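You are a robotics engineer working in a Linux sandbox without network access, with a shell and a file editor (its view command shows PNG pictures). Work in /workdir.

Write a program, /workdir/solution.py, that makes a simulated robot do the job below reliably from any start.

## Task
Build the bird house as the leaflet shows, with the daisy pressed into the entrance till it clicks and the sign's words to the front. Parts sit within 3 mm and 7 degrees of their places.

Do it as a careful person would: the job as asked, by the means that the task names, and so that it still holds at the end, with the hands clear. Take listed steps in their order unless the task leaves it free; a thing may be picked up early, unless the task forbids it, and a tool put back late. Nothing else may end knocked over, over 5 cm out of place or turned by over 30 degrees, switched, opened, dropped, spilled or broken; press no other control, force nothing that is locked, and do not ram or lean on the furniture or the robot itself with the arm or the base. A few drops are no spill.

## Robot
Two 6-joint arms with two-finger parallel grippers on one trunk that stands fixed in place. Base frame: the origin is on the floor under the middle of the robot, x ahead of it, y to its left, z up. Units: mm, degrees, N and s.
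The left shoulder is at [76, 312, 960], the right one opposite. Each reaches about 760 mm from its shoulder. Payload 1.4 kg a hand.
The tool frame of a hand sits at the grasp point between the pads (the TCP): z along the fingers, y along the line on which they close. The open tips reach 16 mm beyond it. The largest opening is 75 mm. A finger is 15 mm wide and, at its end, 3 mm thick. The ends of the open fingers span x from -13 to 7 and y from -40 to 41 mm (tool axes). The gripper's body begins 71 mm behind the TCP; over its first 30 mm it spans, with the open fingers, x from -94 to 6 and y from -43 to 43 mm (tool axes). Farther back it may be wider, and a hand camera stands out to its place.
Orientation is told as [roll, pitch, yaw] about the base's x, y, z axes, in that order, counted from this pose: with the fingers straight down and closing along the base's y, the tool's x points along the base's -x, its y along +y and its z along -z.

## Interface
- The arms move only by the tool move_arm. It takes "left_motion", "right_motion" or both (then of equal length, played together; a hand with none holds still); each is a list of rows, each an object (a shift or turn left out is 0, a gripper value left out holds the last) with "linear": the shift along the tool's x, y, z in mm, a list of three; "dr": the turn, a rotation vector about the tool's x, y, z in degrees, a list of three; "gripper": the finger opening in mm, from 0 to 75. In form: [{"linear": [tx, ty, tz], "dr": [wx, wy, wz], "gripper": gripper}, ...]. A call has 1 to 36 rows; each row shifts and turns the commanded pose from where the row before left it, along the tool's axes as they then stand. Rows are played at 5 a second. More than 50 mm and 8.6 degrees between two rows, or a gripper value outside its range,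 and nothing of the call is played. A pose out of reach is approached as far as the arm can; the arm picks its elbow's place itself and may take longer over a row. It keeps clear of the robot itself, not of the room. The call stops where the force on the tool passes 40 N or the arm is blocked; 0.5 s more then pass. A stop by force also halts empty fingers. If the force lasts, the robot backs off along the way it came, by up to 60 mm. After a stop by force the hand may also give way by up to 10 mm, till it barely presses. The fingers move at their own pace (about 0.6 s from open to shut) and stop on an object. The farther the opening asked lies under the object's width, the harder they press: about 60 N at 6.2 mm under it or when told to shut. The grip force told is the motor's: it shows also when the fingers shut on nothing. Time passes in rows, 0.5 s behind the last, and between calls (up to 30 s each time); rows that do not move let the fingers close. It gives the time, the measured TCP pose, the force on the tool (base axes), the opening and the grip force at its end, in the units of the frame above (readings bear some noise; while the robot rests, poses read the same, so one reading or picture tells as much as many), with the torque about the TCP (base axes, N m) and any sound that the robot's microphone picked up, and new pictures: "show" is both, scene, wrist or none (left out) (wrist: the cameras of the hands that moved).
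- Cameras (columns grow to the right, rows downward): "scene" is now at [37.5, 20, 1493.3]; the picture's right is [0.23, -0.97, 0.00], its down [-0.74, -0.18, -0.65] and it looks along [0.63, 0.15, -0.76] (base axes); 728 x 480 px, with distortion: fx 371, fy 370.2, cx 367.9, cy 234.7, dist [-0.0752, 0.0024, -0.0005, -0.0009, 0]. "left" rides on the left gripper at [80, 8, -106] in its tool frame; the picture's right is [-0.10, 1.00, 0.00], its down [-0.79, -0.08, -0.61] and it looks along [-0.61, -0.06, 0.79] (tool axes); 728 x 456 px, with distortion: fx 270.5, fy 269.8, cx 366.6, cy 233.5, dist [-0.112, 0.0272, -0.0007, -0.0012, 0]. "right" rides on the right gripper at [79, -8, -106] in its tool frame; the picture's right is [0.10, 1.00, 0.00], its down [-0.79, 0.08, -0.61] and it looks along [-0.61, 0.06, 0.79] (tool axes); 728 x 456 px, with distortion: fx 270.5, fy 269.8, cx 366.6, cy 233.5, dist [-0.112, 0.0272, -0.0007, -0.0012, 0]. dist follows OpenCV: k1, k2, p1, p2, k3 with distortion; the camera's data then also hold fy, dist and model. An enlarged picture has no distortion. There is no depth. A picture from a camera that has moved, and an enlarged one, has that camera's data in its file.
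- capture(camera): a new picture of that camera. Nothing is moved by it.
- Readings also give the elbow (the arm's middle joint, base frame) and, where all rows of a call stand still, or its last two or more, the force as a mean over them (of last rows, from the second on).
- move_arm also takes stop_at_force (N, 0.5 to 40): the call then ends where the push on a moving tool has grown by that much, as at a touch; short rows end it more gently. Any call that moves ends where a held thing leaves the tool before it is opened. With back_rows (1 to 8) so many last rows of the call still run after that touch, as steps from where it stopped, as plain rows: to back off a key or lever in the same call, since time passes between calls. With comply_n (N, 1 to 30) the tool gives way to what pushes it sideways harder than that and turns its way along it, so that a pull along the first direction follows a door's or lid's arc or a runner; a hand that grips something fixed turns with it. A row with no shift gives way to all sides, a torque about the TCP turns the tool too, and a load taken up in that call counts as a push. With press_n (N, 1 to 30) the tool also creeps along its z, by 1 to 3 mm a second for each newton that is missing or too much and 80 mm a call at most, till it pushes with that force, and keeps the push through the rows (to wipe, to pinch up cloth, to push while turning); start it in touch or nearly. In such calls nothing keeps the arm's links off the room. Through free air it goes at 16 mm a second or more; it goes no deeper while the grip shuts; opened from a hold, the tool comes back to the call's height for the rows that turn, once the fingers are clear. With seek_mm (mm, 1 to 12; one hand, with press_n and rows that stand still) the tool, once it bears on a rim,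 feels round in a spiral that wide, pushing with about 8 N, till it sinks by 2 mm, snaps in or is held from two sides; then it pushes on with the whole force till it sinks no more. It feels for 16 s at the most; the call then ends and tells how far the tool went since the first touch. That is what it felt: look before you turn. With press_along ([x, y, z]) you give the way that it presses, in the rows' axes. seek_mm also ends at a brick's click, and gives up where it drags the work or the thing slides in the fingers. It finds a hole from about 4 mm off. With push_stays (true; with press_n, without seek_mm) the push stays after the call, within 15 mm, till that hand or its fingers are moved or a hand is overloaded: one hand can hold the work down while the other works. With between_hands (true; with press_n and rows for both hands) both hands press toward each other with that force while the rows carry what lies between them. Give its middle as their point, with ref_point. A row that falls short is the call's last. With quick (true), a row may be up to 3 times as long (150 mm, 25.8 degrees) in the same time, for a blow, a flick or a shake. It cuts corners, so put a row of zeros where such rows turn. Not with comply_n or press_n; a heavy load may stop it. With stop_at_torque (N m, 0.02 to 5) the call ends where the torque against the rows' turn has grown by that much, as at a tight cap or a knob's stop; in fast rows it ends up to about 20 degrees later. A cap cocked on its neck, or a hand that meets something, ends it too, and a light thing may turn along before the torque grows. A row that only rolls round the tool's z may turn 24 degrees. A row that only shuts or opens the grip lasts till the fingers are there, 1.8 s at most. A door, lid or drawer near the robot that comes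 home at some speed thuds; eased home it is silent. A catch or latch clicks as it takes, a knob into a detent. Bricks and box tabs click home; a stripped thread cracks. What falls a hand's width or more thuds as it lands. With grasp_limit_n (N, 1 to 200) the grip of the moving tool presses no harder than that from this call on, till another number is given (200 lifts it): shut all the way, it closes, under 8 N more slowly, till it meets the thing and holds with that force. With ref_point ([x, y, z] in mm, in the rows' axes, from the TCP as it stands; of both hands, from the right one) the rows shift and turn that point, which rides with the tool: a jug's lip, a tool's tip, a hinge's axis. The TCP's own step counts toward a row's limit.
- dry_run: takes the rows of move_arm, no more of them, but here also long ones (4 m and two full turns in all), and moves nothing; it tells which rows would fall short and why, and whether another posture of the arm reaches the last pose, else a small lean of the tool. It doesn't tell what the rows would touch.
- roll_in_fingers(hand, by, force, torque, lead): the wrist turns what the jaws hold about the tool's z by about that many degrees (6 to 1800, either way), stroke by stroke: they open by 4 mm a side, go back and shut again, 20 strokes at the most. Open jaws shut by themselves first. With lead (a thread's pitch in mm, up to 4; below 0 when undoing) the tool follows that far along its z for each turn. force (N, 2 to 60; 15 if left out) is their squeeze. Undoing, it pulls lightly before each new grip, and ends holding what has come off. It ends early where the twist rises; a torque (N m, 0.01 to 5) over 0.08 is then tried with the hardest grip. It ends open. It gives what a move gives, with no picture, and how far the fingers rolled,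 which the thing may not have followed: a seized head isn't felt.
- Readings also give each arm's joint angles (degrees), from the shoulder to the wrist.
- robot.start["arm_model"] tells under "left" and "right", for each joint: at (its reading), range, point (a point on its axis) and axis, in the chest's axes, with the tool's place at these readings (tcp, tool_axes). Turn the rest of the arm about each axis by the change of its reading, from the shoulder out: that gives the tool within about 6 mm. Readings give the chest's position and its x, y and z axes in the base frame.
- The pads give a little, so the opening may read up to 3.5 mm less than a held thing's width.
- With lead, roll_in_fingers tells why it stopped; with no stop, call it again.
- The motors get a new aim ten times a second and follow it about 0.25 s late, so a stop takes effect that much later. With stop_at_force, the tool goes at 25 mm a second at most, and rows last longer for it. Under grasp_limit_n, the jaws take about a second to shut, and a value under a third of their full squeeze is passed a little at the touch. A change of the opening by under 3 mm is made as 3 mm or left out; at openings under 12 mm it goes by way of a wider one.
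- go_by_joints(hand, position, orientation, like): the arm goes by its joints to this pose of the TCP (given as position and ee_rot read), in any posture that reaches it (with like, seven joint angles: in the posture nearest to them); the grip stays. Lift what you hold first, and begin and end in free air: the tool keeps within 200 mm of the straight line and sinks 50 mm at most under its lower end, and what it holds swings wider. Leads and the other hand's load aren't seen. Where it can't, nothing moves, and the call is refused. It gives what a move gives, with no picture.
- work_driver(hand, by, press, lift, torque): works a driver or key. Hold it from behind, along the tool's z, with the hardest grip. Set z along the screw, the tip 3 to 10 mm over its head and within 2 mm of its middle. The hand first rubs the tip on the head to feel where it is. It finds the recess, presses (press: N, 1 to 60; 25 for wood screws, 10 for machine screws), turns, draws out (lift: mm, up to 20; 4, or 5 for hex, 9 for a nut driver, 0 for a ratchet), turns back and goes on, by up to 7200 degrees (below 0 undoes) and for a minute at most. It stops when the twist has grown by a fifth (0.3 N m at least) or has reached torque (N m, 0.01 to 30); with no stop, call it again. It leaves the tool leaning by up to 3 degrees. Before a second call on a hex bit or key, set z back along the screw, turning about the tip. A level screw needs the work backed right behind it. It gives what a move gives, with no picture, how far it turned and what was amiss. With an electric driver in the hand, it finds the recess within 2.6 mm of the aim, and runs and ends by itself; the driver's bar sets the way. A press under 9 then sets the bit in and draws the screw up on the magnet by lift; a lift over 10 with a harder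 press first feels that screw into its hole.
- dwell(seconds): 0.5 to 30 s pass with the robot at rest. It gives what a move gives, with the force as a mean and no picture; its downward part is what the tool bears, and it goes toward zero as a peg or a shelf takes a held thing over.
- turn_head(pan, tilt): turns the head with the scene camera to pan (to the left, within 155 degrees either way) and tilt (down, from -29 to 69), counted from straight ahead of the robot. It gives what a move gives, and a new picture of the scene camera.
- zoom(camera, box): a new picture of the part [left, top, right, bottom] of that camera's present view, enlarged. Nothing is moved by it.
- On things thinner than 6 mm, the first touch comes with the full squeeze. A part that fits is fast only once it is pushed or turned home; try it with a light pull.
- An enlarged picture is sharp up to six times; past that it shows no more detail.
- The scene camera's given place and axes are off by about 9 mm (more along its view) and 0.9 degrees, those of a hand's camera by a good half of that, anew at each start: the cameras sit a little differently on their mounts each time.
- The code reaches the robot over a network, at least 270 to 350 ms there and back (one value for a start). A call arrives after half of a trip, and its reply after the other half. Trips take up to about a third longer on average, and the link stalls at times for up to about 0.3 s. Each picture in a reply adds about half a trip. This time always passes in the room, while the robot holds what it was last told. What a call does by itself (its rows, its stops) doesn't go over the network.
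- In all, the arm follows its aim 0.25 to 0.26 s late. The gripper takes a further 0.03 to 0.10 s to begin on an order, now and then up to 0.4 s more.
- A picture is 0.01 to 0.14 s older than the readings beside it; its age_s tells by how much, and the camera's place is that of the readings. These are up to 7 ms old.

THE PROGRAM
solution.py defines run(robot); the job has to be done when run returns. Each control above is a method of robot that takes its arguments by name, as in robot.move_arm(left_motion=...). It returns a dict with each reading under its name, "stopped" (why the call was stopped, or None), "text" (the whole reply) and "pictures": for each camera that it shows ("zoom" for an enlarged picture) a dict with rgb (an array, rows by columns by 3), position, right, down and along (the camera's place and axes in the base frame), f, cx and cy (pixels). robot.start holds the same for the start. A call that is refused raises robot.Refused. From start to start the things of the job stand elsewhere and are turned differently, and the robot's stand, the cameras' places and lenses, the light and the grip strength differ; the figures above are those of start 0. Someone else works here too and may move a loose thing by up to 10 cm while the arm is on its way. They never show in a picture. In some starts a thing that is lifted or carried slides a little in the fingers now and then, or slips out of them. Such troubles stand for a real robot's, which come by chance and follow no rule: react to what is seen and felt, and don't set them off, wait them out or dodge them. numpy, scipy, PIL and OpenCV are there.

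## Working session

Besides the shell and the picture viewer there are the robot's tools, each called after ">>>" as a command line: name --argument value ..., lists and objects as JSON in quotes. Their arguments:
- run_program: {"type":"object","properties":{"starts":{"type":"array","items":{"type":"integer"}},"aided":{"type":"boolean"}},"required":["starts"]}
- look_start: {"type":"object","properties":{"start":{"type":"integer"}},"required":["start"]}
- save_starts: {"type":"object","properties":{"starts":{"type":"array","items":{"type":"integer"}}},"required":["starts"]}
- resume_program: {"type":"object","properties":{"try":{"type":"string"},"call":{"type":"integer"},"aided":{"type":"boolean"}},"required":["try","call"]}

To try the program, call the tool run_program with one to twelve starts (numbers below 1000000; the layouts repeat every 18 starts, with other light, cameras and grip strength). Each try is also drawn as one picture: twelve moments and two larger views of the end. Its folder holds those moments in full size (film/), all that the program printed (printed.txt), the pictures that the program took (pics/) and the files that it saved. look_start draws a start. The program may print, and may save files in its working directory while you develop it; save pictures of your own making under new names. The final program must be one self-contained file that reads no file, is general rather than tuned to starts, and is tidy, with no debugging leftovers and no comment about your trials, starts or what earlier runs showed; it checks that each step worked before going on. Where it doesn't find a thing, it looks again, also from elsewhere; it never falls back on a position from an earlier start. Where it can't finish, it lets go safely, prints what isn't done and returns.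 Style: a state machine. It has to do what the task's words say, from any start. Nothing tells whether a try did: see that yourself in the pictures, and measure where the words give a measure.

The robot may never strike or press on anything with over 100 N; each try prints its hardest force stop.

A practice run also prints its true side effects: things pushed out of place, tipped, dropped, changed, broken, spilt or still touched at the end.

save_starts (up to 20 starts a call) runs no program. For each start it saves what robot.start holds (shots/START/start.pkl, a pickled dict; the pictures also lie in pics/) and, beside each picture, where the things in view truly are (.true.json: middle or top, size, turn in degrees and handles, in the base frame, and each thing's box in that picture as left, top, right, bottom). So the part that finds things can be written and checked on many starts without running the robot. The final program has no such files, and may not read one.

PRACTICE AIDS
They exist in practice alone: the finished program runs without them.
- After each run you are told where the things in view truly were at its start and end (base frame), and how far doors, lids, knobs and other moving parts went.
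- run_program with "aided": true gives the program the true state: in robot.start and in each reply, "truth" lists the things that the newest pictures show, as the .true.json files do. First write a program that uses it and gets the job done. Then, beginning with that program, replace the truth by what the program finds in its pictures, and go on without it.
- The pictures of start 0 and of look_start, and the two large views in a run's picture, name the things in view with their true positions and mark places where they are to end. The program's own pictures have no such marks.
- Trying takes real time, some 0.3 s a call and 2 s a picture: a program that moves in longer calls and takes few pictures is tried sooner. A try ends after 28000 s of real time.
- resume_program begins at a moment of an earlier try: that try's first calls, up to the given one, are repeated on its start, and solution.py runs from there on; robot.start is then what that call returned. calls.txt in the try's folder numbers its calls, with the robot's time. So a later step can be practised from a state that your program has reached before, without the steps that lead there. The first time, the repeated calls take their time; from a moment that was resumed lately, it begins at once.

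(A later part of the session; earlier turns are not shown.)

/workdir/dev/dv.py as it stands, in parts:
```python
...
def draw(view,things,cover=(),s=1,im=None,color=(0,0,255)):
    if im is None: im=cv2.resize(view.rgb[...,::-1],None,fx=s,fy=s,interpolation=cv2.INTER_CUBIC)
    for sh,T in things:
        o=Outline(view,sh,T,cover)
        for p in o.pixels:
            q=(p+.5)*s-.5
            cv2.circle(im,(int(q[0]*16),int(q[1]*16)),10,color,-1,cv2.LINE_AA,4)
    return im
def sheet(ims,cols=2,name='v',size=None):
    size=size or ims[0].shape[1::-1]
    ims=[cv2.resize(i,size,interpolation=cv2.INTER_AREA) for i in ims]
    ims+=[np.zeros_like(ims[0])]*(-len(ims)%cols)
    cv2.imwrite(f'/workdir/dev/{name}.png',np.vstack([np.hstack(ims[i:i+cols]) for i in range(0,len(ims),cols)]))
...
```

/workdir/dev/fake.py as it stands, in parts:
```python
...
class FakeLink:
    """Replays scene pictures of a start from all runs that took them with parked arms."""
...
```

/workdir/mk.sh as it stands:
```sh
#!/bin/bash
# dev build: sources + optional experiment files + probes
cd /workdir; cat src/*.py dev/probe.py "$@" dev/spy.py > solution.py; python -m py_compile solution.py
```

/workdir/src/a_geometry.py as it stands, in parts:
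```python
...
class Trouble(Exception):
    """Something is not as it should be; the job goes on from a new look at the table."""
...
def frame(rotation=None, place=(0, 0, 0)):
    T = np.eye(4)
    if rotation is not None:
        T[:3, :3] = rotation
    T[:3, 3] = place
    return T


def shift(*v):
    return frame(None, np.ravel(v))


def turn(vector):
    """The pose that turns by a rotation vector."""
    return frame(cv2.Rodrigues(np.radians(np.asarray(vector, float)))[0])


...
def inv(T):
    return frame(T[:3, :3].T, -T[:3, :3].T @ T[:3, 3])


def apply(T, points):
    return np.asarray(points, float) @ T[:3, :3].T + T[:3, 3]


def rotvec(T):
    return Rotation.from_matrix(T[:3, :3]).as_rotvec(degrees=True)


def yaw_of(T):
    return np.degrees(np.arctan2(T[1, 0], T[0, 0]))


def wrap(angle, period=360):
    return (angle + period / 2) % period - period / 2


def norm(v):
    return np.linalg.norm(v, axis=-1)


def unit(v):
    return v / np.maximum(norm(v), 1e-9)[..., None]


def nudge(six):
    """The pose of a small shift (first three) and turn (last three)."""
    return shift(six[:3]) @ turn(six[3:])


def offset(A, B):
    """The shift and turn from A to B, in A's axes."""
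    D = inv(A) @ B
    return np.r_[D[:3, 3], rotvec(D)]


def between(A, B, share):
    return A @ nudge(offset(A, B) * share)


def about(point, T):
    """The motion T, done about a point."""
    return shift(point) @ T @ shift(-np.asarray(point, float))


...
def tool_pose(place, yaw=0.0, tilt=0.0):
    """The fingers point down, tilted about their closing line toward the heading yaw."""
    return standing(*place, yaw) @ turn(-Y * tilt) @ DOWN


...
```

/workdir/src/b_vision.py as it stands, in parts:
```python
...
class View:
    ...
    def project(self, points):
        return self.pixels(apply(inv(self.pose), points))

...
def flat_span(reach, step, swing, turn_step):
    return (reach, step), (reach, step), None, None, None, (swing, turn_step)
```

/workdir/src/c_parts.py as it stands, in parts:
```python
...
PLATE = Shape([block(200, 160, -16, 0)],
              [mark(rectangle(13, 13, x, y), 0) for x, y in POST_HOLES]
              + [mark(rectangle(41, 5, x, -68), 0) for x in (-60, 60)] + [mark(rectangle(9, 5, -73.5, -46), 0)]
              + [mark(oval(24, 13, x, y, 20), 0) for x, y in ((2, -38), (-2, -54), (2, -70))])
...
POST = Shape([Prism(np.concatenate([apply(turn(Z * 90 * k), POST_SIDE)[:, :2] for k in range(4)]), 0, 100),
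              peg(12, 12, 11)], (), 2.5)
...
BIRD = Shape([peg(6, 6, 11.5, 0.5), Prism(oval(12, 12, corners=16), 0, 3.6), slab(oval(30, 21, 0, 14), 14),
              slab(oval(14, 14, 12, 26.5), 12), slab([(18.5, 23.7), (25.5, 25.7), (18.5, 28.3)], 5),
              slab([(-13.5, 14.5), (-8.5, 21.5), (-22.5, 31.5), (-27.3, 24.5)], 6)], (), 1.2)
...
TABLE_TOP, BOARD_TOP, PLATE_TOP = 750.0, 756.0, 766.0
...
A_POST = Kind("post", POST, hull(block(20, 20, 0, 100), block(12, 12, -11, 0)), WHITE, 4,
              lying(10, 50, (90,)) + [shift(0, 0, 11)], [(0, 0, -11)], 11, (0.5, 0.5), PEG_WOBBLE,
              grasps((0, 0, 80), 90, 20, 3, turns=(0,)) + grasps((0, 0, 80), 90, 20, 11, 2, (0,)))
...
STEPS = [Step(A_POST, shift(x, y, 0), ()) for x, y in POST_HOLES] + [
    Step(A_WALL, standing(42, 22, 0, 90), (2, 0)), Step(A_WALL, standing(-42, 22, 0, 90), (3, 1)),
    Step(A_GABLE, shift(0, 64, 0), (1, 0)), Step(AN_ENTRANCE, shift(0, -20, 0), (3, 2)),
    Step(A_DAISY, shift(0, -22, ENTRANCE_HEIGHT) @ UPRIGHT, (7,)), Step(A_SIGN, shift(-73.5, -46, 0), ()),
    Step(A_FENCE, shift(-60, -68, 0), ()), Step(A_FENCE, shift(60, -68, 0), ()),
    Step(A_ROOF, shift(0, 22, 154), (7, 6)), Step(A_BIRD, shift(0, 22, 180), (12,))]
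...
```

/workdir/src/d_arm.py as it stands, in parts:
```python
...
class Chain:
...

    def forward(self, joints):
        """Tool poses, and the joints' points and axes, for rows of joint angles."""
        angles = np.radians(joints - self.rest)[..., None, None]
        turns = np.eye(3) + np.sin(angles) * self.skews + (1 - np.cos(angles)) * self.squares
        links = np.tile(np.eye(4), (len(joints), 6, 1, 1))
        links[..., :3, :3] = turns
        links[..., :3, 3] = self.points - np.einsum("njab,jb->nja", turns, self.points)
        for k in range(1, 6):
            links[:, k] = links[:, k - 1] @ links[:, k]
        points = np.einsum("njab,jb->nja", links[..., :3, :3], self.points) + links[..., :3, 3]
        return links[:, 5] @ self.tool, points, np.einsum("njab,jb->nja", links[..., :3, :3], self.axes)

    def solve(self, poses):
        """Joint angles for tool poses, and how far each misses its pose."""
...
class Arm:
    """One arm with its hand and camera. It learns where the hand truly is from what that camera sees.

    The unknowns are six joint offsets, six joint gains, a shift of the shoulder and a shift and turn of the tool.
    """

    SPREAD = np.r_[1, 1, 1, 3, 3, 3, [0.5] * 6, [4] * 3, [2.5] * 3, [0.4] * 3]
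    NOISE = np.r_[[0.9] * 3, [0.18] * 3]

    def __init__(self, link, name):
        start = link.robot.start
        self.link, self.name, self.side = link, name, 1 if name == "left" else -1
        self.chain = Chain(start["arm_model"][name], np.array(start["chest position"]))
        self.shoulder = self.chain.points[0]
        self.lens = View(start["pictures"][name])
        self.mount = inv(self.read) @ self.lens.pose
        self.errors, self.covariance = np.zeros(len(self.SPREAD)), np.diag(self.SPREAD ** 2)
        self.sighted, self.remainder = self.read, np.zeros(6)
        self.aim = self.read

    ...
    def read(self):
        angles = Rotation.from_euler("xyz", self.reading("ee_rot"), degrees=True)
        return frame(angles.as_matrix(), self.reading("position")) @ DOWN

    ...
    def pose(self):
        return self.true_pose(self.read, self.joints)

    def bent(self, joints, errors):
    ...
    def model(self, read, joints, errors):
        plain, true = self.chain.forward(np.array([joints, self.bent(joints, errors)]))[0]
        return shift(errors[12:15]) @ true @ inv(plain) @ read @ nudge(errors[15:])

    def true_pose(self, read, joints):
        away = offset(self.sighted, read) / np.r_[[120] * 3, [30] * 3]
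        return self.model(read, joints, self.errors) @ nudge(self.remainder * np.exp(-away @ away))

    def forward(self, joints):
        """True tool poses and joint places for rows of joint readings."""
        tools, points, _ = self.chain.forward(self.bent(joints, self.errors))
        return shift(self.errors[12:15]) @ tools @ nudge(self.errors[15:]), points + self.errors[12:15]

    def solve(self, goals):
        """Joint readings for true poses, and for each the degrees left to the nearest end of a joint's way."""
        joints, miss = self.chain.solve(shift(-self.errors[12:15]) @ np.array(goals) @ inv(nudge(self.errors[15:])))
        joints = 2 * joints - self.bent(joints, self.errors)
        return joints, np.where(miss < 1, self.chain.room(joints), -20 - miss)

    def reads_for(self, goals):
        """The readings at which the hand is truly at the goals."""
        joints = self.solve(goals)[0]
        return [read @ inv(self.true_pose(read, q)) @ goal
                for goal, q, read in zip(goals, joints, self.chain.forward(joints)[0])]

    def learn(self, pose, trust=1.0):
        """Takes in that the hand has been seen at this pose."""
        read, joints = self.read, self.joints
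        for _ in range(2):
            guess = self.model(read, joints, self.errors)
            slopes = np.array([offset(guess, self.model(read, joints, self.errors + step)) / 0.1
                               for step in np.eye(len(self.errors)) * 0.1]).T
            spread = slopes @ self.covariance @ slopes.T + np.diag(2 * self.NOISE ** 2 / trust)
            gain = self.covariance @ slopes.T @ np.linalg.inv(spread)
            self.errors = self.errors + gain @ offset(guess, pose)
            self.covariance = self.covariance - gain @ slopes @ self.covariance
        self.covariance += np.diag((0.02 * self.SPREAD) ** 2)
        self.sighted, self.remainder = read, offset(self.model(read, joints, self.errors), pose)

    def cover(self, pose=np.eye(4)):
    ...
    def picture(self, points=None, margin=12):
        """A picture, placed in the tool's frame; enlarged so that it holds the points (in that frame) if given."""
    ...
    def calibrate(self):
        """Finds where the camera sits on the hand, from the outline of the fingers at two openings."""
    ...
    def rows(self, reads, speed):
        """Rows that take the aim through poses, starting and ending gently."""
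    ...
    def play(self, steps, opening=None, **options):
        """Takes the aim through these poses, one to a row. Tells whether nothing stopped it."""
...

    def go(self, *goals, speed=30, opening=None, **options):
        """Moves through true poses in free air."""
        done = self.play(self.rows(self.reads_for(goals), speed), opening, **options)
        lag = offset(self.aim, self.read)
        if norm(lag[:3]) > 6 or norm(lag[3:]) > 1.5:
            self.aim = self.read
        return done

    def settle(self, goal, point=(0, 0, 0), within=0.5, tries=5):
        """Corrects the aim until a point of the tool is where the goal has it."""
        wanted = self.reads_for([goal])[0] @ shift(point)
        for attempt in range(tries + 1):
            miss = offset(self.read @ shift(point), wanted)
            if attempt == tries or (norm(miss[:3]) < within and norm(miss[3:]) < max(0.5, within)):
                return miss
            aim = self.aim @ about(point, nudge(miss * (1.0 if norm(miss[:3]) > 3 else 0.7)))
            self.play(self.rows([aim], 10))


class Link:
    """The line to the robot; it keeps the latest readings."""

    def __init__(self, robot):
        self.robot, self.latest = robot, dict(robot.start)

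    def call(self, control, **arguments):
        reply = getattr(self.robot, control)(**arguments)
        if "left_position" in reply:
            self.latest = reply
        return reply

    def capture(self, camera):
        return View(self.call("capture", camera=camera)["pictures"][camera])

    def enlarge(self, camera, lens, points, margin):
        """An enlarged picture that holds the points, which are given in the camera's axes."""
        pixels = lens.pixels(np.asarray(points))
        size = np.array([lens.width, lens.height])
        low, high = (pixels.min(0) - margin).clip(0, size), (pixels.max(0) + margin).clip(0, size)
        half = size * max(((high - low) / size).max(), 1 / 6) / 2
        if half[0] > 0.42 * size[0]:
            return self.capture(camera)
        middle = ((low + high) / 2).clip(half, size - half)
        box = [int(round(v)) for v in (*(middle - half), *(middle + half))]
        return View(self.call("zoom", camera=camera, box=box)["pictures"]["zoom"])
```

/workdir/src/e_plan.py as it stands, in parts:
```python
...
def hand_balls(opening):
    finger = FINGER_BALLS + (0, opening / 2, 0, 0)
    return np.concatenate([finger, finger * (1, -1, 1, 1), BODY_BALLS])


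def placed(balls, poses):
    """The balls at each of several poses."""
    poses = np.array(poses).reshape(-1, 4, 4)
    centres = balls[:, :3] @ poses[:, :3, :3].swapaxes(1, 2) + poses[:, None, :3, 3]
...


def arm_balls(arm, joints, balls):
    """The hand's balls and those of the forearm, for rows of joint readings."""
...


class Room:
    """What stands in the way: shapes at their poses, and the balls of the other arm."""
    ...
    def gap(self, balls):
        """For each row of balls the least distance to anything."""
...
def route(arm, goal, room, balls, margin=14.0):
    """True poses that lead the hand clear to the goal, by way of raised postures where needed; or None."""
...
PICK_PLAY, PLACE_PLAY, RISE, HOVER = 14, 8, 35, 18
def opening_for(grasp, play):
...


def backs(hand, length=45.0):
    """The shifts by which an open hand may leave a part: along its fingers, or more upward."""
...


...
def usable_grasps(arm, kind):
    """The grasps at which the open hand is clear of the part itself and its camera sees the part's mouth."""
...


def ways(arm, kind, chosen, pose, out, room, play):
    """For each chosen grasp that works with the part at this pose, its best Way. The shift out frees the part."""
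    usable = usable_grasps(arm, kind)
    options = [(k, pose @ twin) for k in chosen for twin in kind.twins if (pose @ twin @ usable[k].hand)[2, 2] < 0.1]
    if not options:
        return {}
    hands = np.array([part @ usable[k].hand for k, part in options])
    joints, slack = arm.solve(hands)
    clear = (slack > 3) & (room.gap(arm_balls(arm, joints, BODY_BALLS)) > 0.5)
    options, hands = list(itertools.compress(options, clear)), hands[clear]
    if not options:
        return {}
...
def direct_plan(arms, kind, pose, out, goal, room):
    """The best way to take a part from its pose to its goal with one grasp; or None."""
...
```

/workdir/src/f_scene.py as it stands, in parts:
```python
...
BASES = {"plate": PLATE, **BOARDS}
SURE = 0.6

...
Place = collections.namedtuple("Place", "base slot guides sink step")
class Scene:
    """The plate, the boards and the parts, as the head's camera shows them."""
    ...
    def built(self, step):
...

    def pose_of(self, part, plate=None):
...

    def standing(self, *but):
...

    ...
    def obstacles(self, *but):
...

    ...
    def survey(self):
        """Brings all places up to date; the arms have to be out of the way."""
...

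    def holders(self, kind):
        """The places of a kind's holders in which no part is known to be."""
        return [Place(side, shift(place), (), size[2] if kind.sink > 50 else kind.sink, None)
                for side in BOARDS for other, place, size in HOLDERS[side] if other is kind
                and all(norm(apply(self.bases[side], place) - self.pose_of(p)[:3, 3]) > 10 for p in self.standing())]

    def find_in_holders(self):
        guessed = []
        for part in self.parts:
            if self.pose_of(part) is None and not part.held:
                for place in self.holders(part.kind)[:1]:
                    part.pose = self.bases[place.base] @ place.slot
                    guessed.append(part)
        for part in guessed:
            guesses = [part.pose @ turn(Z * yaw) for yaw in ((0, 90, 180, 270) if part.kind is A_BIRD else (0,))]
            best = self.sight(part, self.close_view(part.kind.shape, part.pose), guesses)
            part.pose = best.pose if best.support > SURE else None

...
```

```bash
cd /workdir; cat > dev/t1.py <<'E'
exec(open('/workdir/dev/fake.py').read())
_l=locate
def locate(views,shape,*a,**k):
    s=_l(views,shape,*a,**k);S.append((shape,s,views[0]));return s
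ims=[]
for i in (0,1,7,3,4):
    S=[];l=FakeLink(i);sc=Scene(l)
    try: sc.survey()
    except Trouble: pass
    sh={3:PLATE,4:POST}.get(i,BIRD)
    c=[x for x in S if x[0] is sh];b=max(c,key=lambda x:x[1].support);print(i,[round(float(x[1].support),2) for x in c])
    im=draw(b[2],[(sh,b[1].pose)])
    if sh is BIRD:
        m=b[2].project(apply(b[1].pose,BIRD.middle)).astype(int);im=cv2.resize(im[max(0,m[1]-100):m[1]+100,m[0]-150:m[0]+150],(728,480),interpolation=cv2.INTER_CUBIC)
    ims.append(im)
sheet(ims,2)
E
OMP_NUM_THREADS=1 python dev/t1.py
```

```text
0 [0.51, 0.52, 0.31, 0.3, 0.24]
1 [0.22, 0.59, 0.29, 0.33]
7 [0.22, 0.51, 0.27, 0.19, 0.26]
3 [0.6, 0.31]
4 [0.32, 0.53, 0.62, 0.53, 0.14, 0.23, 0.11, 0.16, 0.14, 0.23, 0.11, 0.16, 0.14, 0.23, 0.11, 0.16]
```

View /workdir/dev/v.png

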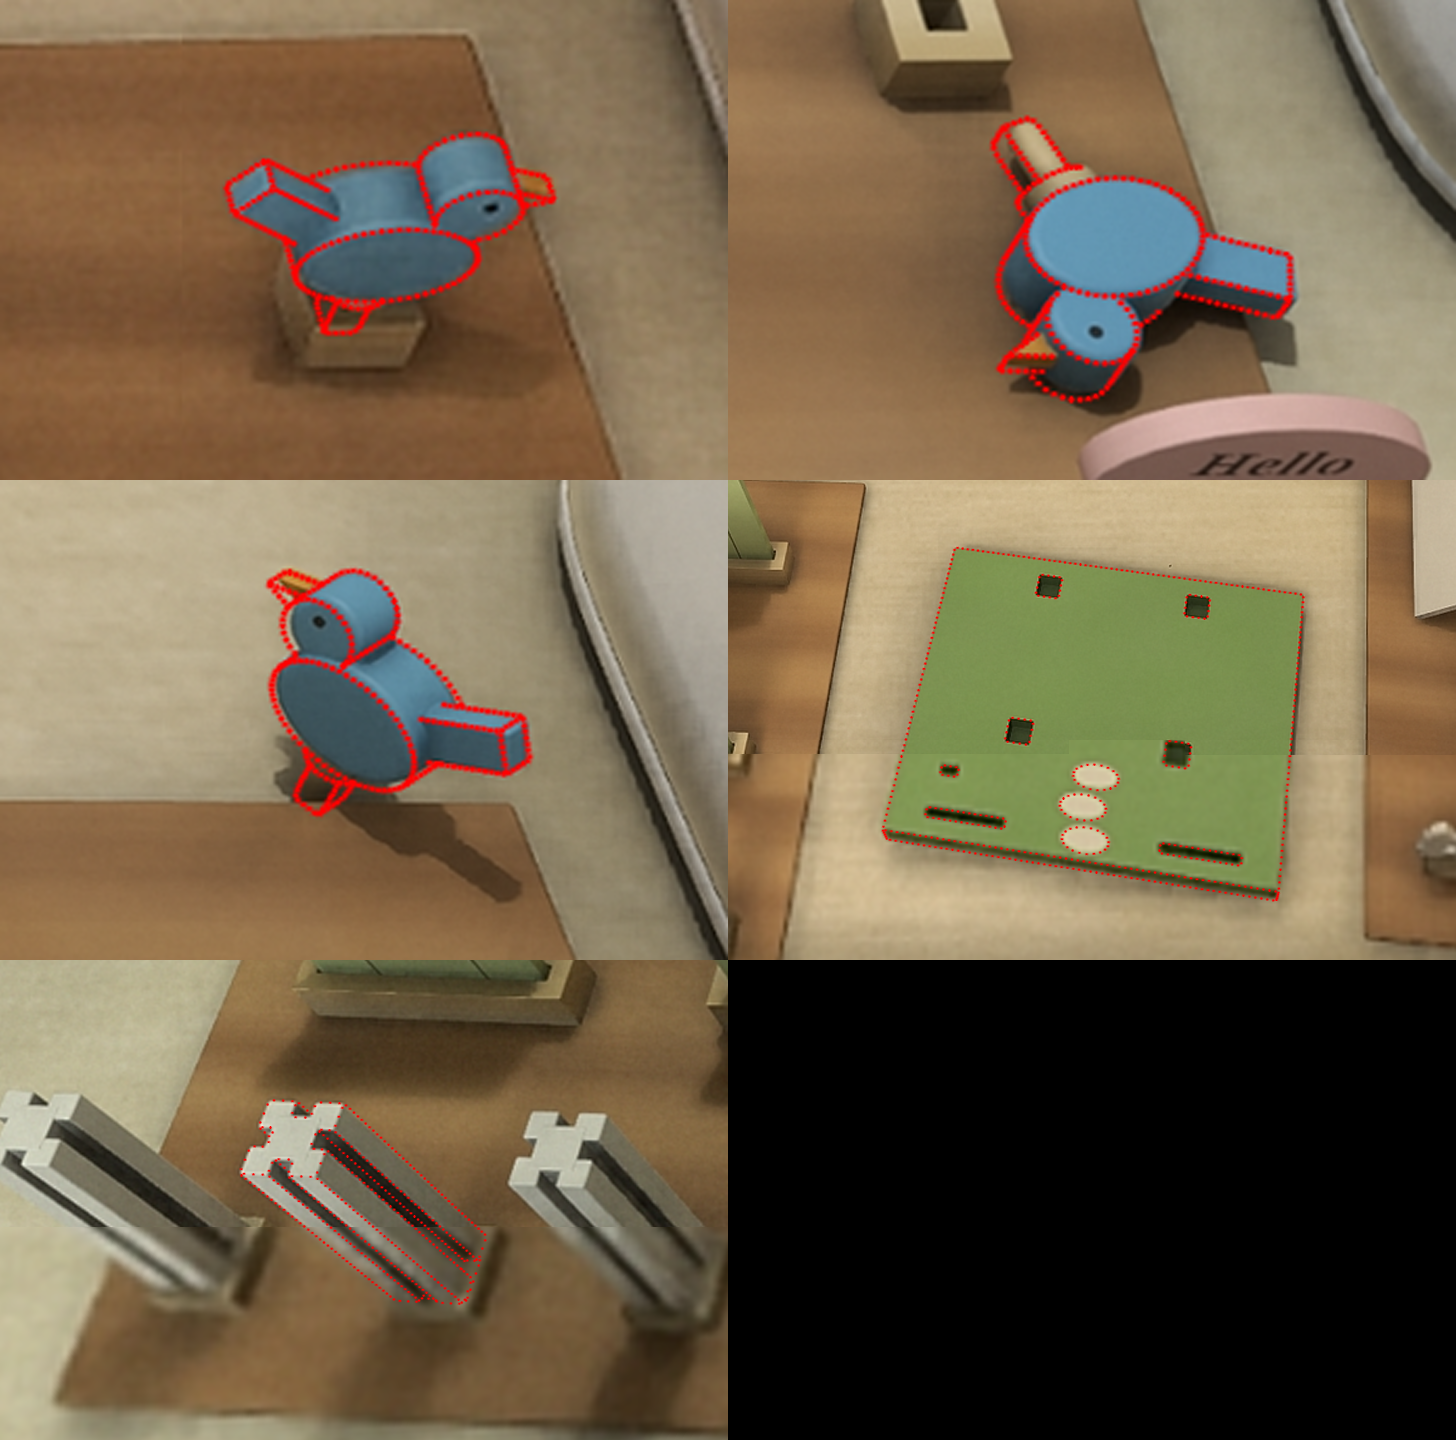

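```bash
cd /workdir; python - <<'E'
s=open('src/d_arm.py').read()
s=s.replace("        self.sighted, self.remainder = self.read, np.zeros(6)\n","")
s=s.replace("SPREAD = np.r_[1, 1, 1, 3, 3, 3, [0.5] * 6, [4] * 3, [2.5] * 3, [0.4] * 3]","SPREAD = np.r_[1.3, 1, 1, 3, 3, 3, [0.5] * 6, 12, 12, 4, [2.5] * 3, [0.4] * 3]")
s=s.replace("        return self.true_pose(self.read, self.joints)\n","""        return self.model(self.read, self.joints, self.errors)

    @property
    def lag(self):
        \"\"\"Where the aim lies, seen from the hand.\"\"\"
        return inv(self.read) @ self.aim
""")
i=s.index("    def true_pose(");j=s.index('    def forward(self, joints):\n        """True')
s=s[:i]+s[j:]
s=s.replace("inv(self.true_pose(read, q))","inv(self.model(read, q, self.errors))")
s=s.replace("        self.sighted, self.remainder = read, offset(self.model(read, joints, self.errors), pose)\n","")
s=s.replace("def learn(self, pose, trust=1.0):","def learn(self, pose):").replace("2 * self.NOISE ** 2 / trust","2 * self.NOISE ** 2")
i=s.index("    def go(self");j=s.index("    def settle(")
s=s[:i]+'''    def go(self, *goals, speed=30, lag=np.eye(4), **options):
        """Moves through true poses, allowing for a lag."""
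        return self.play(self.rows([read @ lag for read in self.reads_for(goals)], speed), **options)

'''+s[j:]
i=s.index("    def settle(");j=s.index("class Link")
s=s[:i]+'''    def settle(self, goal, within=1.0):
        """Corrects the aim until the hand is at the goal."""
        wanted = self.reads_for([goal])[0]
        for _ in range(5):
            miss = offset(self.read, wanted)
            if norm(miss[:3]) < within and norm(miss[3:]) < within:
                return
            self.play(self.rows([self.aim @ nudge(miss * (1.0 if norm(miss[:3]) > 3 else 0.75))], 10))


'''+s[j:]
open('src/d_arm.py','w').write(s)
s=open('src/f_scene.py').read()
s=s.replace("SURE = 0.6","SURE = 0.55")
s=s.replace('''    def holders(self, kind):''','''    def home(self):
        """Where the plate goes next: between the boards, and once it faces the robot, within easy reach."""
        near, far = (70, 80) if abs(wrap(yaw_of(self.bases["plate"]) + 90)) < 30 else (50, 40)
        x, y, _ = self.middle
        return standing(np.clip(430, x - near, x + far), y, PLATE_TOP, -90)

    def goal(self, place):
        return self.bases[place.base] @ place.slot

    def holders(self, kind):''')
s=s.replace("part.pose = self.bases[place.base] @ place.slot","part.pose = self.goal(place)")
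open('src/f_scene.py','w').write(s)
E
cat > src/g_hand.py <<'E'


# ---------------------------------------------------------------- what a hand can do

FEELING = [(0, 0), (0, 0)] + [(r * x, r * y) for r in (1.3, 2.6) for x, y in
                              ((0, 1), (0, -1), (1, 0), (-1, 0), (1, 1), (-1, -1), (1, -1), (-1, 1))]


def levelled(pose):
    return standing(*pose[:3, 3], yaw_of(pose))


class Hand(Arm):
    """An arm at work. While it holds a part, hold is that part's pose in the tool's frame."""

    def __init__(self, link, name, scene):
        super().__init__(link, name)
        self.scene, self.other = scene, None
        self.part, self.hold, self.held_gap = None, None, None
        self.parked = tool_pose((190, 520 * self.side, 1020), 55 * self.side)

    def balls(self, opening=None):
        balls = hand_balls(max(self.gap, opening or 0))
        return np.concatenate([balls, placed(self.part.kind.balls, self.hold)[0]]) if self.part else balls

    def room(self, *but):
        other = self.other
        near = norm(other.pose[:3, 3] - other.parked[:3, 3]) > 60
        return Room(self.scene.obstacles(*but), arm_balls(other, other.joints, other.balls())[0] if near else None)

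    def travel(self, *goals, opening=None, margin=14.0):
        """Goes through free air to the first of the goals that it can reach."""
        room, balls = self.room(), self.balls(opening)
        for goal in goals:
            poses = route(self, goal, room, balls, margin)
            if poses:
                self.fly(*poses, opening=opening)
                return
        raise Trouble(f"the {self.name} arm finds no clear way")

    def fly(self, *poses, **options):
        done = self.go(*poses, **options)
        if norm(self.lag[:3, 3]) > 7 or norm(rotvec(self.lag)) > 2:
            self.aim = self.read
        self.check_grip()
        if not done:
            raise Trouble(f"the {self.name} arm was stopped on its way")

    def park(self):
        if norm(self.pose[:3, 3] - self.parked[:3, 3]) > 40:
            if self.scene.bases:
                self.travel(self.parked)
            else:
                self.fly(self.parked)

    def view(self, points=None, margin=12):
        """A picture of the hand's camera, placed in the base frame and enlarged to hold the points."""
        pose = self.pose
        view = self.picture(None if points is None else apply(inv(pose), points), margin)
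        view.pose = pose @ self.mount
        return view

    def in_view(self, *but, plate=None):
        """What may hide things from the hand's camera."""
        held = [(hand.part.kind.shape, hand.pose @ hand.hold) for hand in (self, self.other)
                if hand.part and hand.part not in but]
        return self.cover(self.pose) + self.other.cover(self.other.pose) + held + self.scene.cover(*but, plate=plate)

    def take_bearings(self):
        """Learns the arm's errors from looks at the plate."""
        plate, good = self.scene.bases["plate"], 0
        away = plate[:3, 3] - self.shoulder
        for swing, tilt, height in ((0, 12, 185), (-35, 8, 160), (35, 18, 150), (0, 35, 170), (-15, 0, 210)):
            yaw = np.degrees(np.arctan2(away[1], away[0])) + swing * self.side
            reach = apply(standing(*away, yaw), (-60 - 2 * tilt, 0, 0)) * (1, 1, 0)
            place = self.shoulder * (1, 1, 0) + unit(reach) * min(norm(reach), 420 + 2 * tilt)
            self.travel(*[tool_pose(place + Z * (PLATE_TOP + height + up), yaw, tilt) for up in (0, 40)],
                        margin=18 if good else 35)
            if not good:
                self.calibrate()
            doubt = 0.4 if good else 1.0
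            seen = locate([self.view(apply(plate, PLATE.points), 45 * doubt)], PLATE, plate,
                          np.array((20, 20, 12, 4, 4, 5)) * doubt, flat_span(42 * doubt, 2 * doubt, 8 * doubt, 2 * doubt),
                          self.in_view("plate"))
            if seen.support > 0.7:
                self.learn(plate @ inv(seen.pose) @ self.pose)
                good += 1
                if good == 3:
                    return
        raise Trouble(f"the {self.name} hand's camera does not find the plate")

    def find(self, part, pose):
        """The pose of a standing or lying part as the hand's camera shows it."""
        shape = part.kind.shape
        seen = locate([self.view(apply(pose, shape.points), 30)], shape, pose, (4, 4, 2, 1.2, 1.2, 3),
                      flat_span(9, 0.7, 6, 2), self.in_view(part))
        if seen.support < SURE:
            raise Trouble(f"the {part.kind.name} is not where it was")
        return seen.pose

    def grasp(self, part, grasp, way):
        """Shuts the fingers on a part."""
        self.travel(way.back @ way.part @ grasp.hand, opening=opening_for(grasp, PICK_PLAY))
        hand = self.find(part, way.part) @ grasp.hand
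        self.go(*[shift(way.back[:3, 3] * share) @ hand for share in (0.7, 0.35)], speed=12)
        self.go(hand, speed=8, lag=between(np.eye(4), self.lag, 0.7))
        self.settle(hand)
        self.grip(0)
        self.hold, self.held_gap = inv(grasp.hand), self.gap
        if abs(self.gap - grasp.width + 1.2) > 3.2:
            self.let_go(grasp, way)
            raise Trouble(f"the fingers missed the {part.kind.name}")
        self.part, part.held = part, True

    def take(self, part, plan, out):
        self.grasp(part, plan.grasp, plan.pick)
        part.last, part.step = plan.pick.part, None
        hand = self.pose
        self.go(shift(out / 2) @ hand, shift(out) @ hand, speed=9, lag=self.lag)
        self.check_grip()

    def check_grip(self):
        if self.part and self.gap < max(1.0, self.held_gap - 8):
            raise Trouble(f"the {self.part.kind.name} has slipped from the fingers")

    def let_go(self, grasp, way, lag=None):
        """Opens the fingers and draws them away from the part."""
        lag = self.lag if lag is None else lag
        self.grip(opening_for(grasp, PLACE_PLAY))
        if self.part:
            self.part.held, self.part = False, None
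        hand = self.pose
        self.go(*[shift(way.back[:3, 3] * share) @ hand for share in (0.3, 0.6, 1)], speed=10, lag=lag)

    def sight_held(self, views):
        """Finds where the part sits in the fingers."""
        part, hand = self.part, self.pose
        cover = self.in_view(part)
        seen = locate(views, part.kind.shape, hand @ self.hold, (2, 0.7, 2, 0.8, 2, 0.8),
                      ((4, 1), None, (4, 1), None, (3, 1), None), cover, hand)
        if seen.support < 0.7:
            guesses = [hand @ nudge((x, 0, z, 0, tilt, 0)) @ self.hold
                       for x in (-10, 0, 10) for z in (-10, 0, 10, 20, 30) for tilt in (-24, -12, 0, 12, 24)]
            seen = max(seen, locate(views, part.kind.shape, guesses, (5, 0.7, 5, 0.8, 6, 0.8),
                                    ((5, 1), None, (5, 1), None, (6, 1.5), None), cover, hand),
                       key=lambda sighting: sighting.support)
        if seen.support < 0.5:
            raise Trouble(f"the {part.kind.name} is not to be seen in the fingers")
        self.hold = inv(hand) @ seen.pose

    def sight_base(self, views, name, pose):
        seen = locate(views, BASES[name], pose, (3, 3, 2, 0.8, 0.8, 1.5), flat_span(10, 1, 4, 1),
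                      self.in_view(name, plate=pose if name == "plate" else None))
        if seen.support < SURE:
            raise Trouble("the plate or board is not where it was")
        return seen.pose

    def sight_place(self, place, base):
        """Looks at the held part and at its place. Gives the base's pose and the part's goal, as seen from here."""
        kind, scene = self.part.kind, self.scene
        mouths = np.r_[apply(self.pose @ self.hold, kind.mouth),
                       apply(base @ place.slot @ shift(0, 0, place.sink), kind.mouth)]
        views = [self.view(), self.view((mouths[:, None] + 22 * np.r_[np.eye(3), -np.eye(3)]).reshape(-1, 3))]
        self.sight_held(views)
        base = self.sight_base(views, place.base, base)
        strays = []
        for guide in map(scene.built, place.guides):
            pose = base @ guide.seat
            seen = locate(views, guide.kind.shape, pose, guide.kind.wobble, None, self.in_view(guide, plate=base), pose)
            if seen.support > 0.5:
                guide.seat = inv(base) @ seen.pose
            slot = STEPS[guide.step].slot
            strays.append(min((guide.seat @ twin for twin in guide.kind.twins),
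                              key=lambda seat: norm(rotvec(inv(slot) @ seat))) @ inv(slot))
        goal = place.slot
        if len(strays) == 1:
            goal = strays[0] @ goal
        elif strays:
            ends = apply(goal @ shift(0, 0, place.sink), kind.mouth)
            a, b = (apply(stray, end) for stray, end in zip(strays, ends))
            swing = np.degrees(np.cross(unit(ends[1] - ends[0]), unit(b - a))[2])
            goal = shift((a + b) / 2 - ends.mean(0)) @ about(ends.mean(0), turn(Z * swing)) @ goal
        return base, base @ goal

    def carry(self, plan, place):
        """Brings the held part before its place. Gives the base's pose as the hand's camera shows it."""
        out = plan.place.part[:3, 2]
        self.travel(*[shift(out * (place.sink + height)) @ plan.place.part @ inv(self.hold) for height in (45, 30, HOVER)])
        known = self.scene.bases[place.base]
        base, _ = self.sight_place(place, known)
        if place.base == "plate" and (np.abs(offset(known, base)) < (5, 5, 5, 2, 2, 2)).all():
            self.learn(known @ inv(base) @ (before := self.pose))
            base = self.pose @ inv(before) @ base
        return base

    def line_up(self, plan, place, base):
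        """Brings the part's mouth just before its place, again and again and a little aside where asked.

        Each time that the camera shows it there, yields the part's goal and the arm's lag.
        """
        kind = self.part.kind
        twin = inv(self.scene.goal(place)) @ plan.place.part
        twin = min(kind.twins, key=lambda other: norm(rotvec(inv(other) @ twin)))
        goal, lag, height = base @ place.slot, np.eye(4), 6.0
        for aside in np.array(FEELING) * np.minimum(kind.slack, 0.8):
            for attempt in range(7):
                now = (inv(goal) @ self.pose @ self.hold)[2, 3] - place.sink
                poses = [goal @ shift(*aside, place.sink + height + up) @ twin @ inv(self.hold) for up in (9, 5, 2, 0)]
                if now < 12:
                    poses[:0] = [shift(goal[:3, 2] * 6) @ self.pose, poses[0]]
                else:
                    self.go(poses[0], speed=12, lag=lag)
                self.play([read @ lag for read in self.reads_for(poses)])
                self.check_grip()
                lag, height = between(lag, self.lag, 1.0 if height > 3 else 0.7), 2.5
                base, goal = self.sight_place(place, base)
                mouth = apply(inv(goal) @ self.pose @ self.hold @ inv(twin), kind.mouth) - kind.mouth
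                if (np.abs(mouth[:, :2] - aside) < kind.slack * (1 + 0.25 * attempt)).all():
                    yield goal @ twin, self.lag
                    break

    def still_to_go(self, goal):
        return (inv(goal) @ self.pose @ self.hold)[2, 3]

    def ease_in(self, goal, depth, lag, firmness):
        """Pushes the part along the goal's z till it is that near to it, or till the aim leads it by firmness mm."""
        start, first = self.pose, self.still_to_go(goal)
        pushed = 0.0
        while self.still_to_go(goal) > depth:
            lead = pushed - (first - self.still_to_go(goal))
            if lead > firmness:
                return False
            further = min(self.still_to_go(goal) - depth + 2.5, 30 if first - self.still_to_go(goal) > 3 or first < 12 else 7)
            pushed += min(further, max(firmness + 1 - lead, 2.0)) if further < 8 else further
            self.go(shift(-goal[:3, 2] * pushed) @ start, speed=5, lag=lag)
            self.check_grip()
        return True

    def insert(self, plan, place, base):
        """Puts the held part into its place, and takes the push off it. Gives the arm's lag at rest."""
        for goal, lag in self.line_up(plan, place, base):
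            hover = self.pose
            if self.ease_in(goal, place.sink - 3.5, lag, 6.0):
                entered = self.pose
                height = self.still_to_go(goal)
                self.go(*[shift(-goal[:3, 2] * down) @ entered for down in np.linspace(0, height + 3, 2 + int(height / 15))[1:]],
                        speed=6, lag=lag, stop_at_force=18)
                for _ in range(3):
                    if self.still_to_go(goal) < -0.3 or -(goal[:3, 2] @ (self.aim @ inv(lag) - self.read)[:3, 3]) > 9:
                        break
                    self.play([shift(-goal[:3, 2] * 4) @ self.aim])
                if self.still_to_go(goal) < 1.5:
                    self.go(shift(goal[:3, 2] * 2) @ self.pose, speed=6, lag=lag)
                    return lag
            self.go(hover, speed=8, lag=lag)
        raise Trouble(f"the {self.part.kind.name} does not go in")

    def check_seat(self, part, place, twin_goal):
        """Looks where a part that has been let go sits on its base."""
        known = self.scene.bases[place.base]
        views = [self.view(), self.view(apply(twin_goal, part.kind.shape.points))]
        base = self.sight_base(views, place.base, known)
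        pose = base @ inv(known) @ twin_goal
        seen = locate(views, part.kind.shape, pose, np.array(part.kind.wobble) * 2, ((2, 0.5), (2, 0.5), (12, 1), None, None, None),
                      self.in_view(part, plate=base if place.base == "plate" else None), pose)
        return inv(base) @ seen.pose, seen.support, offset(pose, seen.pose)

    def stroke(self, handle, goal):
        """The grasp, way and plate poses with which the hand gets the plate farthest toward a goal by a built-in part."""
        scene, plate = self.scene, self.scene.bases["plate"]
        way, swing = goal[:3, 3] - plate[:3, 3], wrap(yaw_of(goal) - yaw_of(plate))
        path = [shift(way * share) @ plate for share in np.linspace(0, 1, 2 + int(norm(way) / 15))]
        path += [path[-1] @ turn(Z * swing * share) for share in np.linspace(0, 1, 2 + int(abs(swing) / 6))[1:]]
        usable, best = usable_grasps(self, handle.kind), None
        fixed = self.room("plate", *[part for part in scene.parts if part.step is not None])
        for twin in handle.kind.twins:
            pose = scene.pose_of(handle) @ twin
            for k, way in ways(self, handle.kind, range(min(8, len(usable))), pose, Z * 5, self.room(handle), PICK_PLAY, [np.eye(4)]).items():
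                hands = np.array(path) @ inv(plate) @ pose @ usable[k].hand
                joints, slack = self.solve(np.r_[hands, backs(hands[0])[1] @ hands])
                fine = ((slack > 7) & (fixed.gap(arm_balls(self, joints, hand_balls(40))) > 8)).reshape(2, -1).all(0)
                length = np.argmin(np.r_[fine, False])
                cost = usable[k].cost + way.cost - length
                if length > 1 and (best is None or cost < best[0]):
                    best = cost, usable[k], way, path[:length]
        return best

    def shove(self, handle, grasp, way, path):
        """Takes the plate along a path by a built-in part."""
        self.grasp(handle, grasp, way)
        lag, grip = self.lag, inv(path[0]) @ self.pose
        self.go(*[shift(0, 0, -2) @ plate @ grip for plate in path[1:]], speed=10, lag=lag, stop_at_force=20)
        for last in (False, True):
            seen = locate([self.view()], PLATE, self.pose @ inv(grip), (6, 6, 2, 1, 1, 6), flat_span(14, 1, 14, 1.5), self.in_view("plate", plate=self.pose @ inv(grip)))
            if seen.support < SURE:
                break
            plate = standing(*seen.pose[:2, 3], PLATE_TOP, yaw_of(seen.pose))
            self.scene.bases["plate"] = plate
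            further = path[-1] @ inv(plate) @ self.pose
            if last or (np.abs(offset(plate, path[-1])) < (4, 4, 9, 9, 9, 2.5)).all() or self.solve([further])[1][0] < 2:
                self.go(seen.pose @ inv(path[0]) @ way.part @ grasp.hand, speed=6, lag=lag)
                self.settle(seen.pose @ inv(path[0]) @ way.part @ grasp.hand, 1.5)
                break
            self.go(further, speed=6, lag=self.lag)
        self.let_go(grasp, way._replace(back=backs(self.pose)[1]))
E
cat > src/h_job.py <<'E'


# ---------------------------------------------------------------- the job

class Job:
    """The state machine: each state is a method that gives the next one."""

    def __init__(self, robot):
        self.link = Link(robot)
        self.scene = Scene(self.link)
        self.hands = [Hand(self.link, name, self.scene) for name in ("left", "right")]
        for hand, other in zip(self.hands, self.hands[::-1]):
            hand.other = other
        self.unready = list(self.hands)
        self.part = self.plan = self.place = self.out = self.base = None
        self.setbacks = 0

    def run(self):
        state = self.survey
        while state:
            try:
                state = state()
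            except Trouble as trouble:
                print(f"Setback: {trouble}.")
                self.setbacks += 1
                state = self.recover if self.setbacks < 3 else None

    def survey(self):
        for hand in self.hands:
            hand.park()
        self.scene.survey()
        return self.take_bearings if self.unready else self.choose

    def take_bearings(self):
        self.unready[0].take_bearings()
        self.unready.pop(0).park()
        return self.take_bearings if self.unready else self.survey

    def choose(self):
        scene = self.scene
        steps = [step for step in range(len(STEPS)) if scene.built(step) is None]
        if not steps:
            return None
        if len(steps) < len(STEPS) and (np.abs(offset(scene.home(), scene.bases["plate"])) > (12, 12, 9, 9, 9, 6)).any():
            return self.turn_plate
        kind = STEPS[steps[0]].kind
        places = [Place("plate", STEPS[k].slot, STEPS[k].guides, kind.sink, k) for k in steps if STEPS[k].kind is kind]
        if len(steps) == len(STEPS):
            places = sorted(places[2:], key=lambda place: norm(scene.goal(place)[:3, 3] - self.hands[0].shoulder))
        parts = sorted((part for part in scene.standing() if part.kind is kind and part.step is None),
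                       key=lambda part: norm(part.pose[:3, 3] - scene.bases["plate"][:3, 3]))
        if not parts:
            raise Trouble(f"no {kind.name} is to be seen")
        self.place, self.out = places[0], Z * RISE
        for self.part in parts:
            hands = sorted(self.hands, key=lambda hand: norm(hand.shoulder - self.part.pose[:3, 3]))
            self.plan = direct_plan(hands, kind, self.part.pose, self.out, scene.goal(self.place), hands[0].room(self.part))
            if self.plan:
                return self.pick
        raise Trouble(f"the {kind.name} cannot be brought to its place")

    def turn_plate(self):
        scene = self.scene
        strokes = [(stroke, hand, handle) for handle in scene.parts if handle.step is not None and handle.kind is A_POST
                   for hand in self.hands if (stroke := hand.stroke(handle, scene.home()))]
        if not strokes:
            raise Trouble("the plate cannot be turned")
        stroke, hand, handle = min(strokes, key=lambda option: option[0][0])
        hand.shove(handle, *stroke[1:])
        return self.survey

    def pick(self):
        self.plan.arm.take(self.part, self.plan, self.out)
        return self.carry

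    def carry(self):
        self.base = self.plan.arm.carry(self.plan, self.place)
        return self.insert

    def insert(self):
        hand = self.plan.arm
        lag = hand.insert(self.plan, self.place, self.base)
        self.part.pose = self.plan.place.part
        hand.let_go(self.plan.grasp, self.plan.place, lag)
        return self.check

    def check(self):
        part = self.part
        seat, support, miss = self.plan.arm.check_seat(part, self.place, self.plan.place.part)
        print(part.kind.name, self.place.step, round(support, 2), miss, SPY._n)
        if support > 0.5 and norm(miss[:3]) < 2.5 and norm(miss[3:]) < 6:
            part.step, part.seat = self.place.step, seat
        else:
            part.pose = None
            raise Trouble(f"the {part.kind.name} does not sit right")
        return self.survey if self.place.step < 7 else None

    def recover(self):
        for hand in self.hands:
            if hand.part:
                return None
        return self.survey


def run(robot):
    Job(robot).run()
E
python - <<'E'
s=open('/workdir/src/e_plan.py').read()
s=s.replace("def ways(arm, kind, chosen, pose, out, room, play):","def ways(arm, kind, chosen, pose, out, room, play, twins=None):").replace("for k in chosen for twin in kind.twins if (pose @ twin @ usable[k].hand)[2, 2] < 0.1]","for k in chosen for twin in twins or kind.twins\n               if (pose @ twin @ usable[k].hand)[2, 2] < 0.1]")
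open('/workdir/src/e_plan.py','w').write(s)
E
./mk.sh
```

```text
(no output)
```

>>> run_program --starts '[0,2]'

```text
start 0: the program ran to its end; ended at 26 s after 26 calls; force stops 0; side effects: none; picture: runs/011_start0/film.png
truly, at the start (base frame, mm): lawn plate middle [487.0, 36.0, 758.0], turned -91.0 degrees; corner post middle [377.0, 444.0, 812.0], turned -96.0 degrees; corner post middle [370.0, 374.0, 812.0], turned -96.0 degrees; corner post middle [362.0, 304.0, 812.0], turned -96.0 degrees; corner post middle [355.0, 235.0, 812.0], turned -96.0 degrees; side wall middle [462.0, 395.0, 806.0], turned -96.0 degrees; side wall middle [449.0, 265.0, 806.0], turned -96.0 degrees; plain gable middle [572.0, 384.0, 833.0], turned -96.0 degrees; entrance gable middle [558.0, 254.0, 833.0], turned -96.0 degrees; pitched roof middle [573.0, -189.0, 802.0], turned -89.0 degrees; picket fence middle [382.0, -154.0, 782.0], turned -89.0 degrees; picket fence middle [385.0, -254.0, 782.0], turned -89.0 degrees; garden sign middle [467.0, -332.0, 800.0], turned -89.0 degrees; wooden bird middle [582.0, -333.0, 779.0], turned -89.0 degrees; daisy ring middle [467.0, -214.0, 768.0], turned -94.0 degrees; art brush middle [340.0, -540.0, 755.0], turned -90.0 degrees
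truly, at the end (base frame, mm): lawn plate middle [487.0, 36.0, 758.0], turned -91.0 degrees; corner post middle [377.0, 444.0, 812.0], turned -96.0 degrees; corner post middle [370.0, 374.0, 812.0], turned -96.0 degrees; corner post middle [362.0, 304.0, 812.0], turned -96.0 degrees; corner post middle [355.0, 235.0, 812.0], turned -96.0 degrees; side wall middle [462.0, 395.0, 806.0], turned -96.0 degrees; side wall middle [449.0, 265.0, 806.0], turned -96.0 degrees; plain gable middle [572.0, 384.0, 833.0], turned -96.0 degrees; entrance gable middle [558.0, 254.0, 833.0], turned -96.0 degrees; pitched roof middle [573.0, -189.0, 802.0], turned -89.0 degrees; picket fence middle [382.0, -154.0, 782.0], turned -89.0 degrees; picket fence middle [385.0, -254.0, 782.0], turned -89.0 degrees; garden sign middle [467.0, -332.0, 800.0], turned -89.0 degrees; wooden bird middle [582.0, -333.0, 779.0], turned -89.0 degrees; daisy ring middle [467.0, -214.0, 768.0], turned -94.0 degrees; art brush middle [340.0, -540.0, 755.0], turned -90.0 degrees
Setback: the left arm finds no clear way.
Setback: the left arm finds no clear way.
Setback: the left arm finds no clear way.
cpu 7.55705464 calls 26 t 25.7

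start 2: the program ran to its end; ended at 27 s after 26 calls; force stops 0; side effects: none; picture: runs/011_start2/film.png
truly, at the start (base frame, mm): lawn plate middle [557.0, 98.0, 758.0], turned 179.0 degrees; corner post middle [420.0, 497.0, 812.0], turned -90.0 degrees; corner post middle [420.0, 427.0, 812.0], turned -90.0 degrees; corner post middle [421.0, 357.0, 812.0], turned -90.0 degrees; corner post middle [421.0, 287.0, 812.0], turned -90.0 degrees; side wall middle [510.0, 457.0, 806.0], turned -90.0 degrees; side wall middle [511.0, 327.0, 806.0], turned -90.0 degrees; plain gable middle [620.0, 458.0, 833.0], turned -90.0 degrees; entrance gable middle [621.0, 328.0, 833.0], turned -90.0 degrees; pitched roof middle [615.0, -149.0, 802.0], turned -92.0 degrees; picket fence middle [427.0, -103.0, 782.0], turned -92.0 degrees; picket fence middle [423.0, -203.0, 782.0], turned -92.0 degrees; garden sign middle [501.0, -285.0, 800.0], turned -92.0 degrees; wooden bird middle [674.0, -299.0, 778.0], turned -23.0 degrees; daisy ring middle [494.0, -148.0, 768.0], turned 70.0 degrees; art brush middle [390.0, -490.0, 755.0], turned -90.0 degrees
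truly, at the end (base frame, mm): lawn plate middle [557.0, 98.0, 758.0], turned 179.0 degrees; corner post middle [420.0, 497.0, 812.0], turned -90.0 degrees; corner post middle [420.0, 427.0, 812.0], turned -90.0 degrees; corner post middle [421.0, 357.0, 812.0], turned -90.0 degrees; corner post middle [421.0, 287.0, 812.0], turned -90.0 degrees; side wall middle [510.0, 457.0, 806.0], turned -90.0 degrees; side wall middle [511.0, 327.0, 806.0], turned -90.0 degrees; plain gable middle [620.0, 458.0, 833.0], turned -90.0 degrees; entrance gable middle [621.0, 328.0, 833.0], turned -90.0 degrees; pitched roof middle [615.0, -149.0, 802.0], turned -92.0 degrees; picket fence middle [427.0, -103.0, 782.0], turned -92.0 degrees; picket fence middle [423.0, -203.0, 782.0], turned -92.0 degrees; garden sign middle [501.0, -285.0, 800.0], turned -92.0 degrees; wooden bird middle [674.0, -299.0, 778.0], turned -23.0 degrees; daisy ring middle [494.0, -148.0, 768.0], turned 70.0 degrees; art brush middle [390.0, -490.0, 755.0], turned -90.0 degrees
Setback: the left arm finds no clear way.
Setback: the left arm finds no clear way.
Setback: the left arm finds no clear way.
cpu 7.404774719 calls 26 t 26.1
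```

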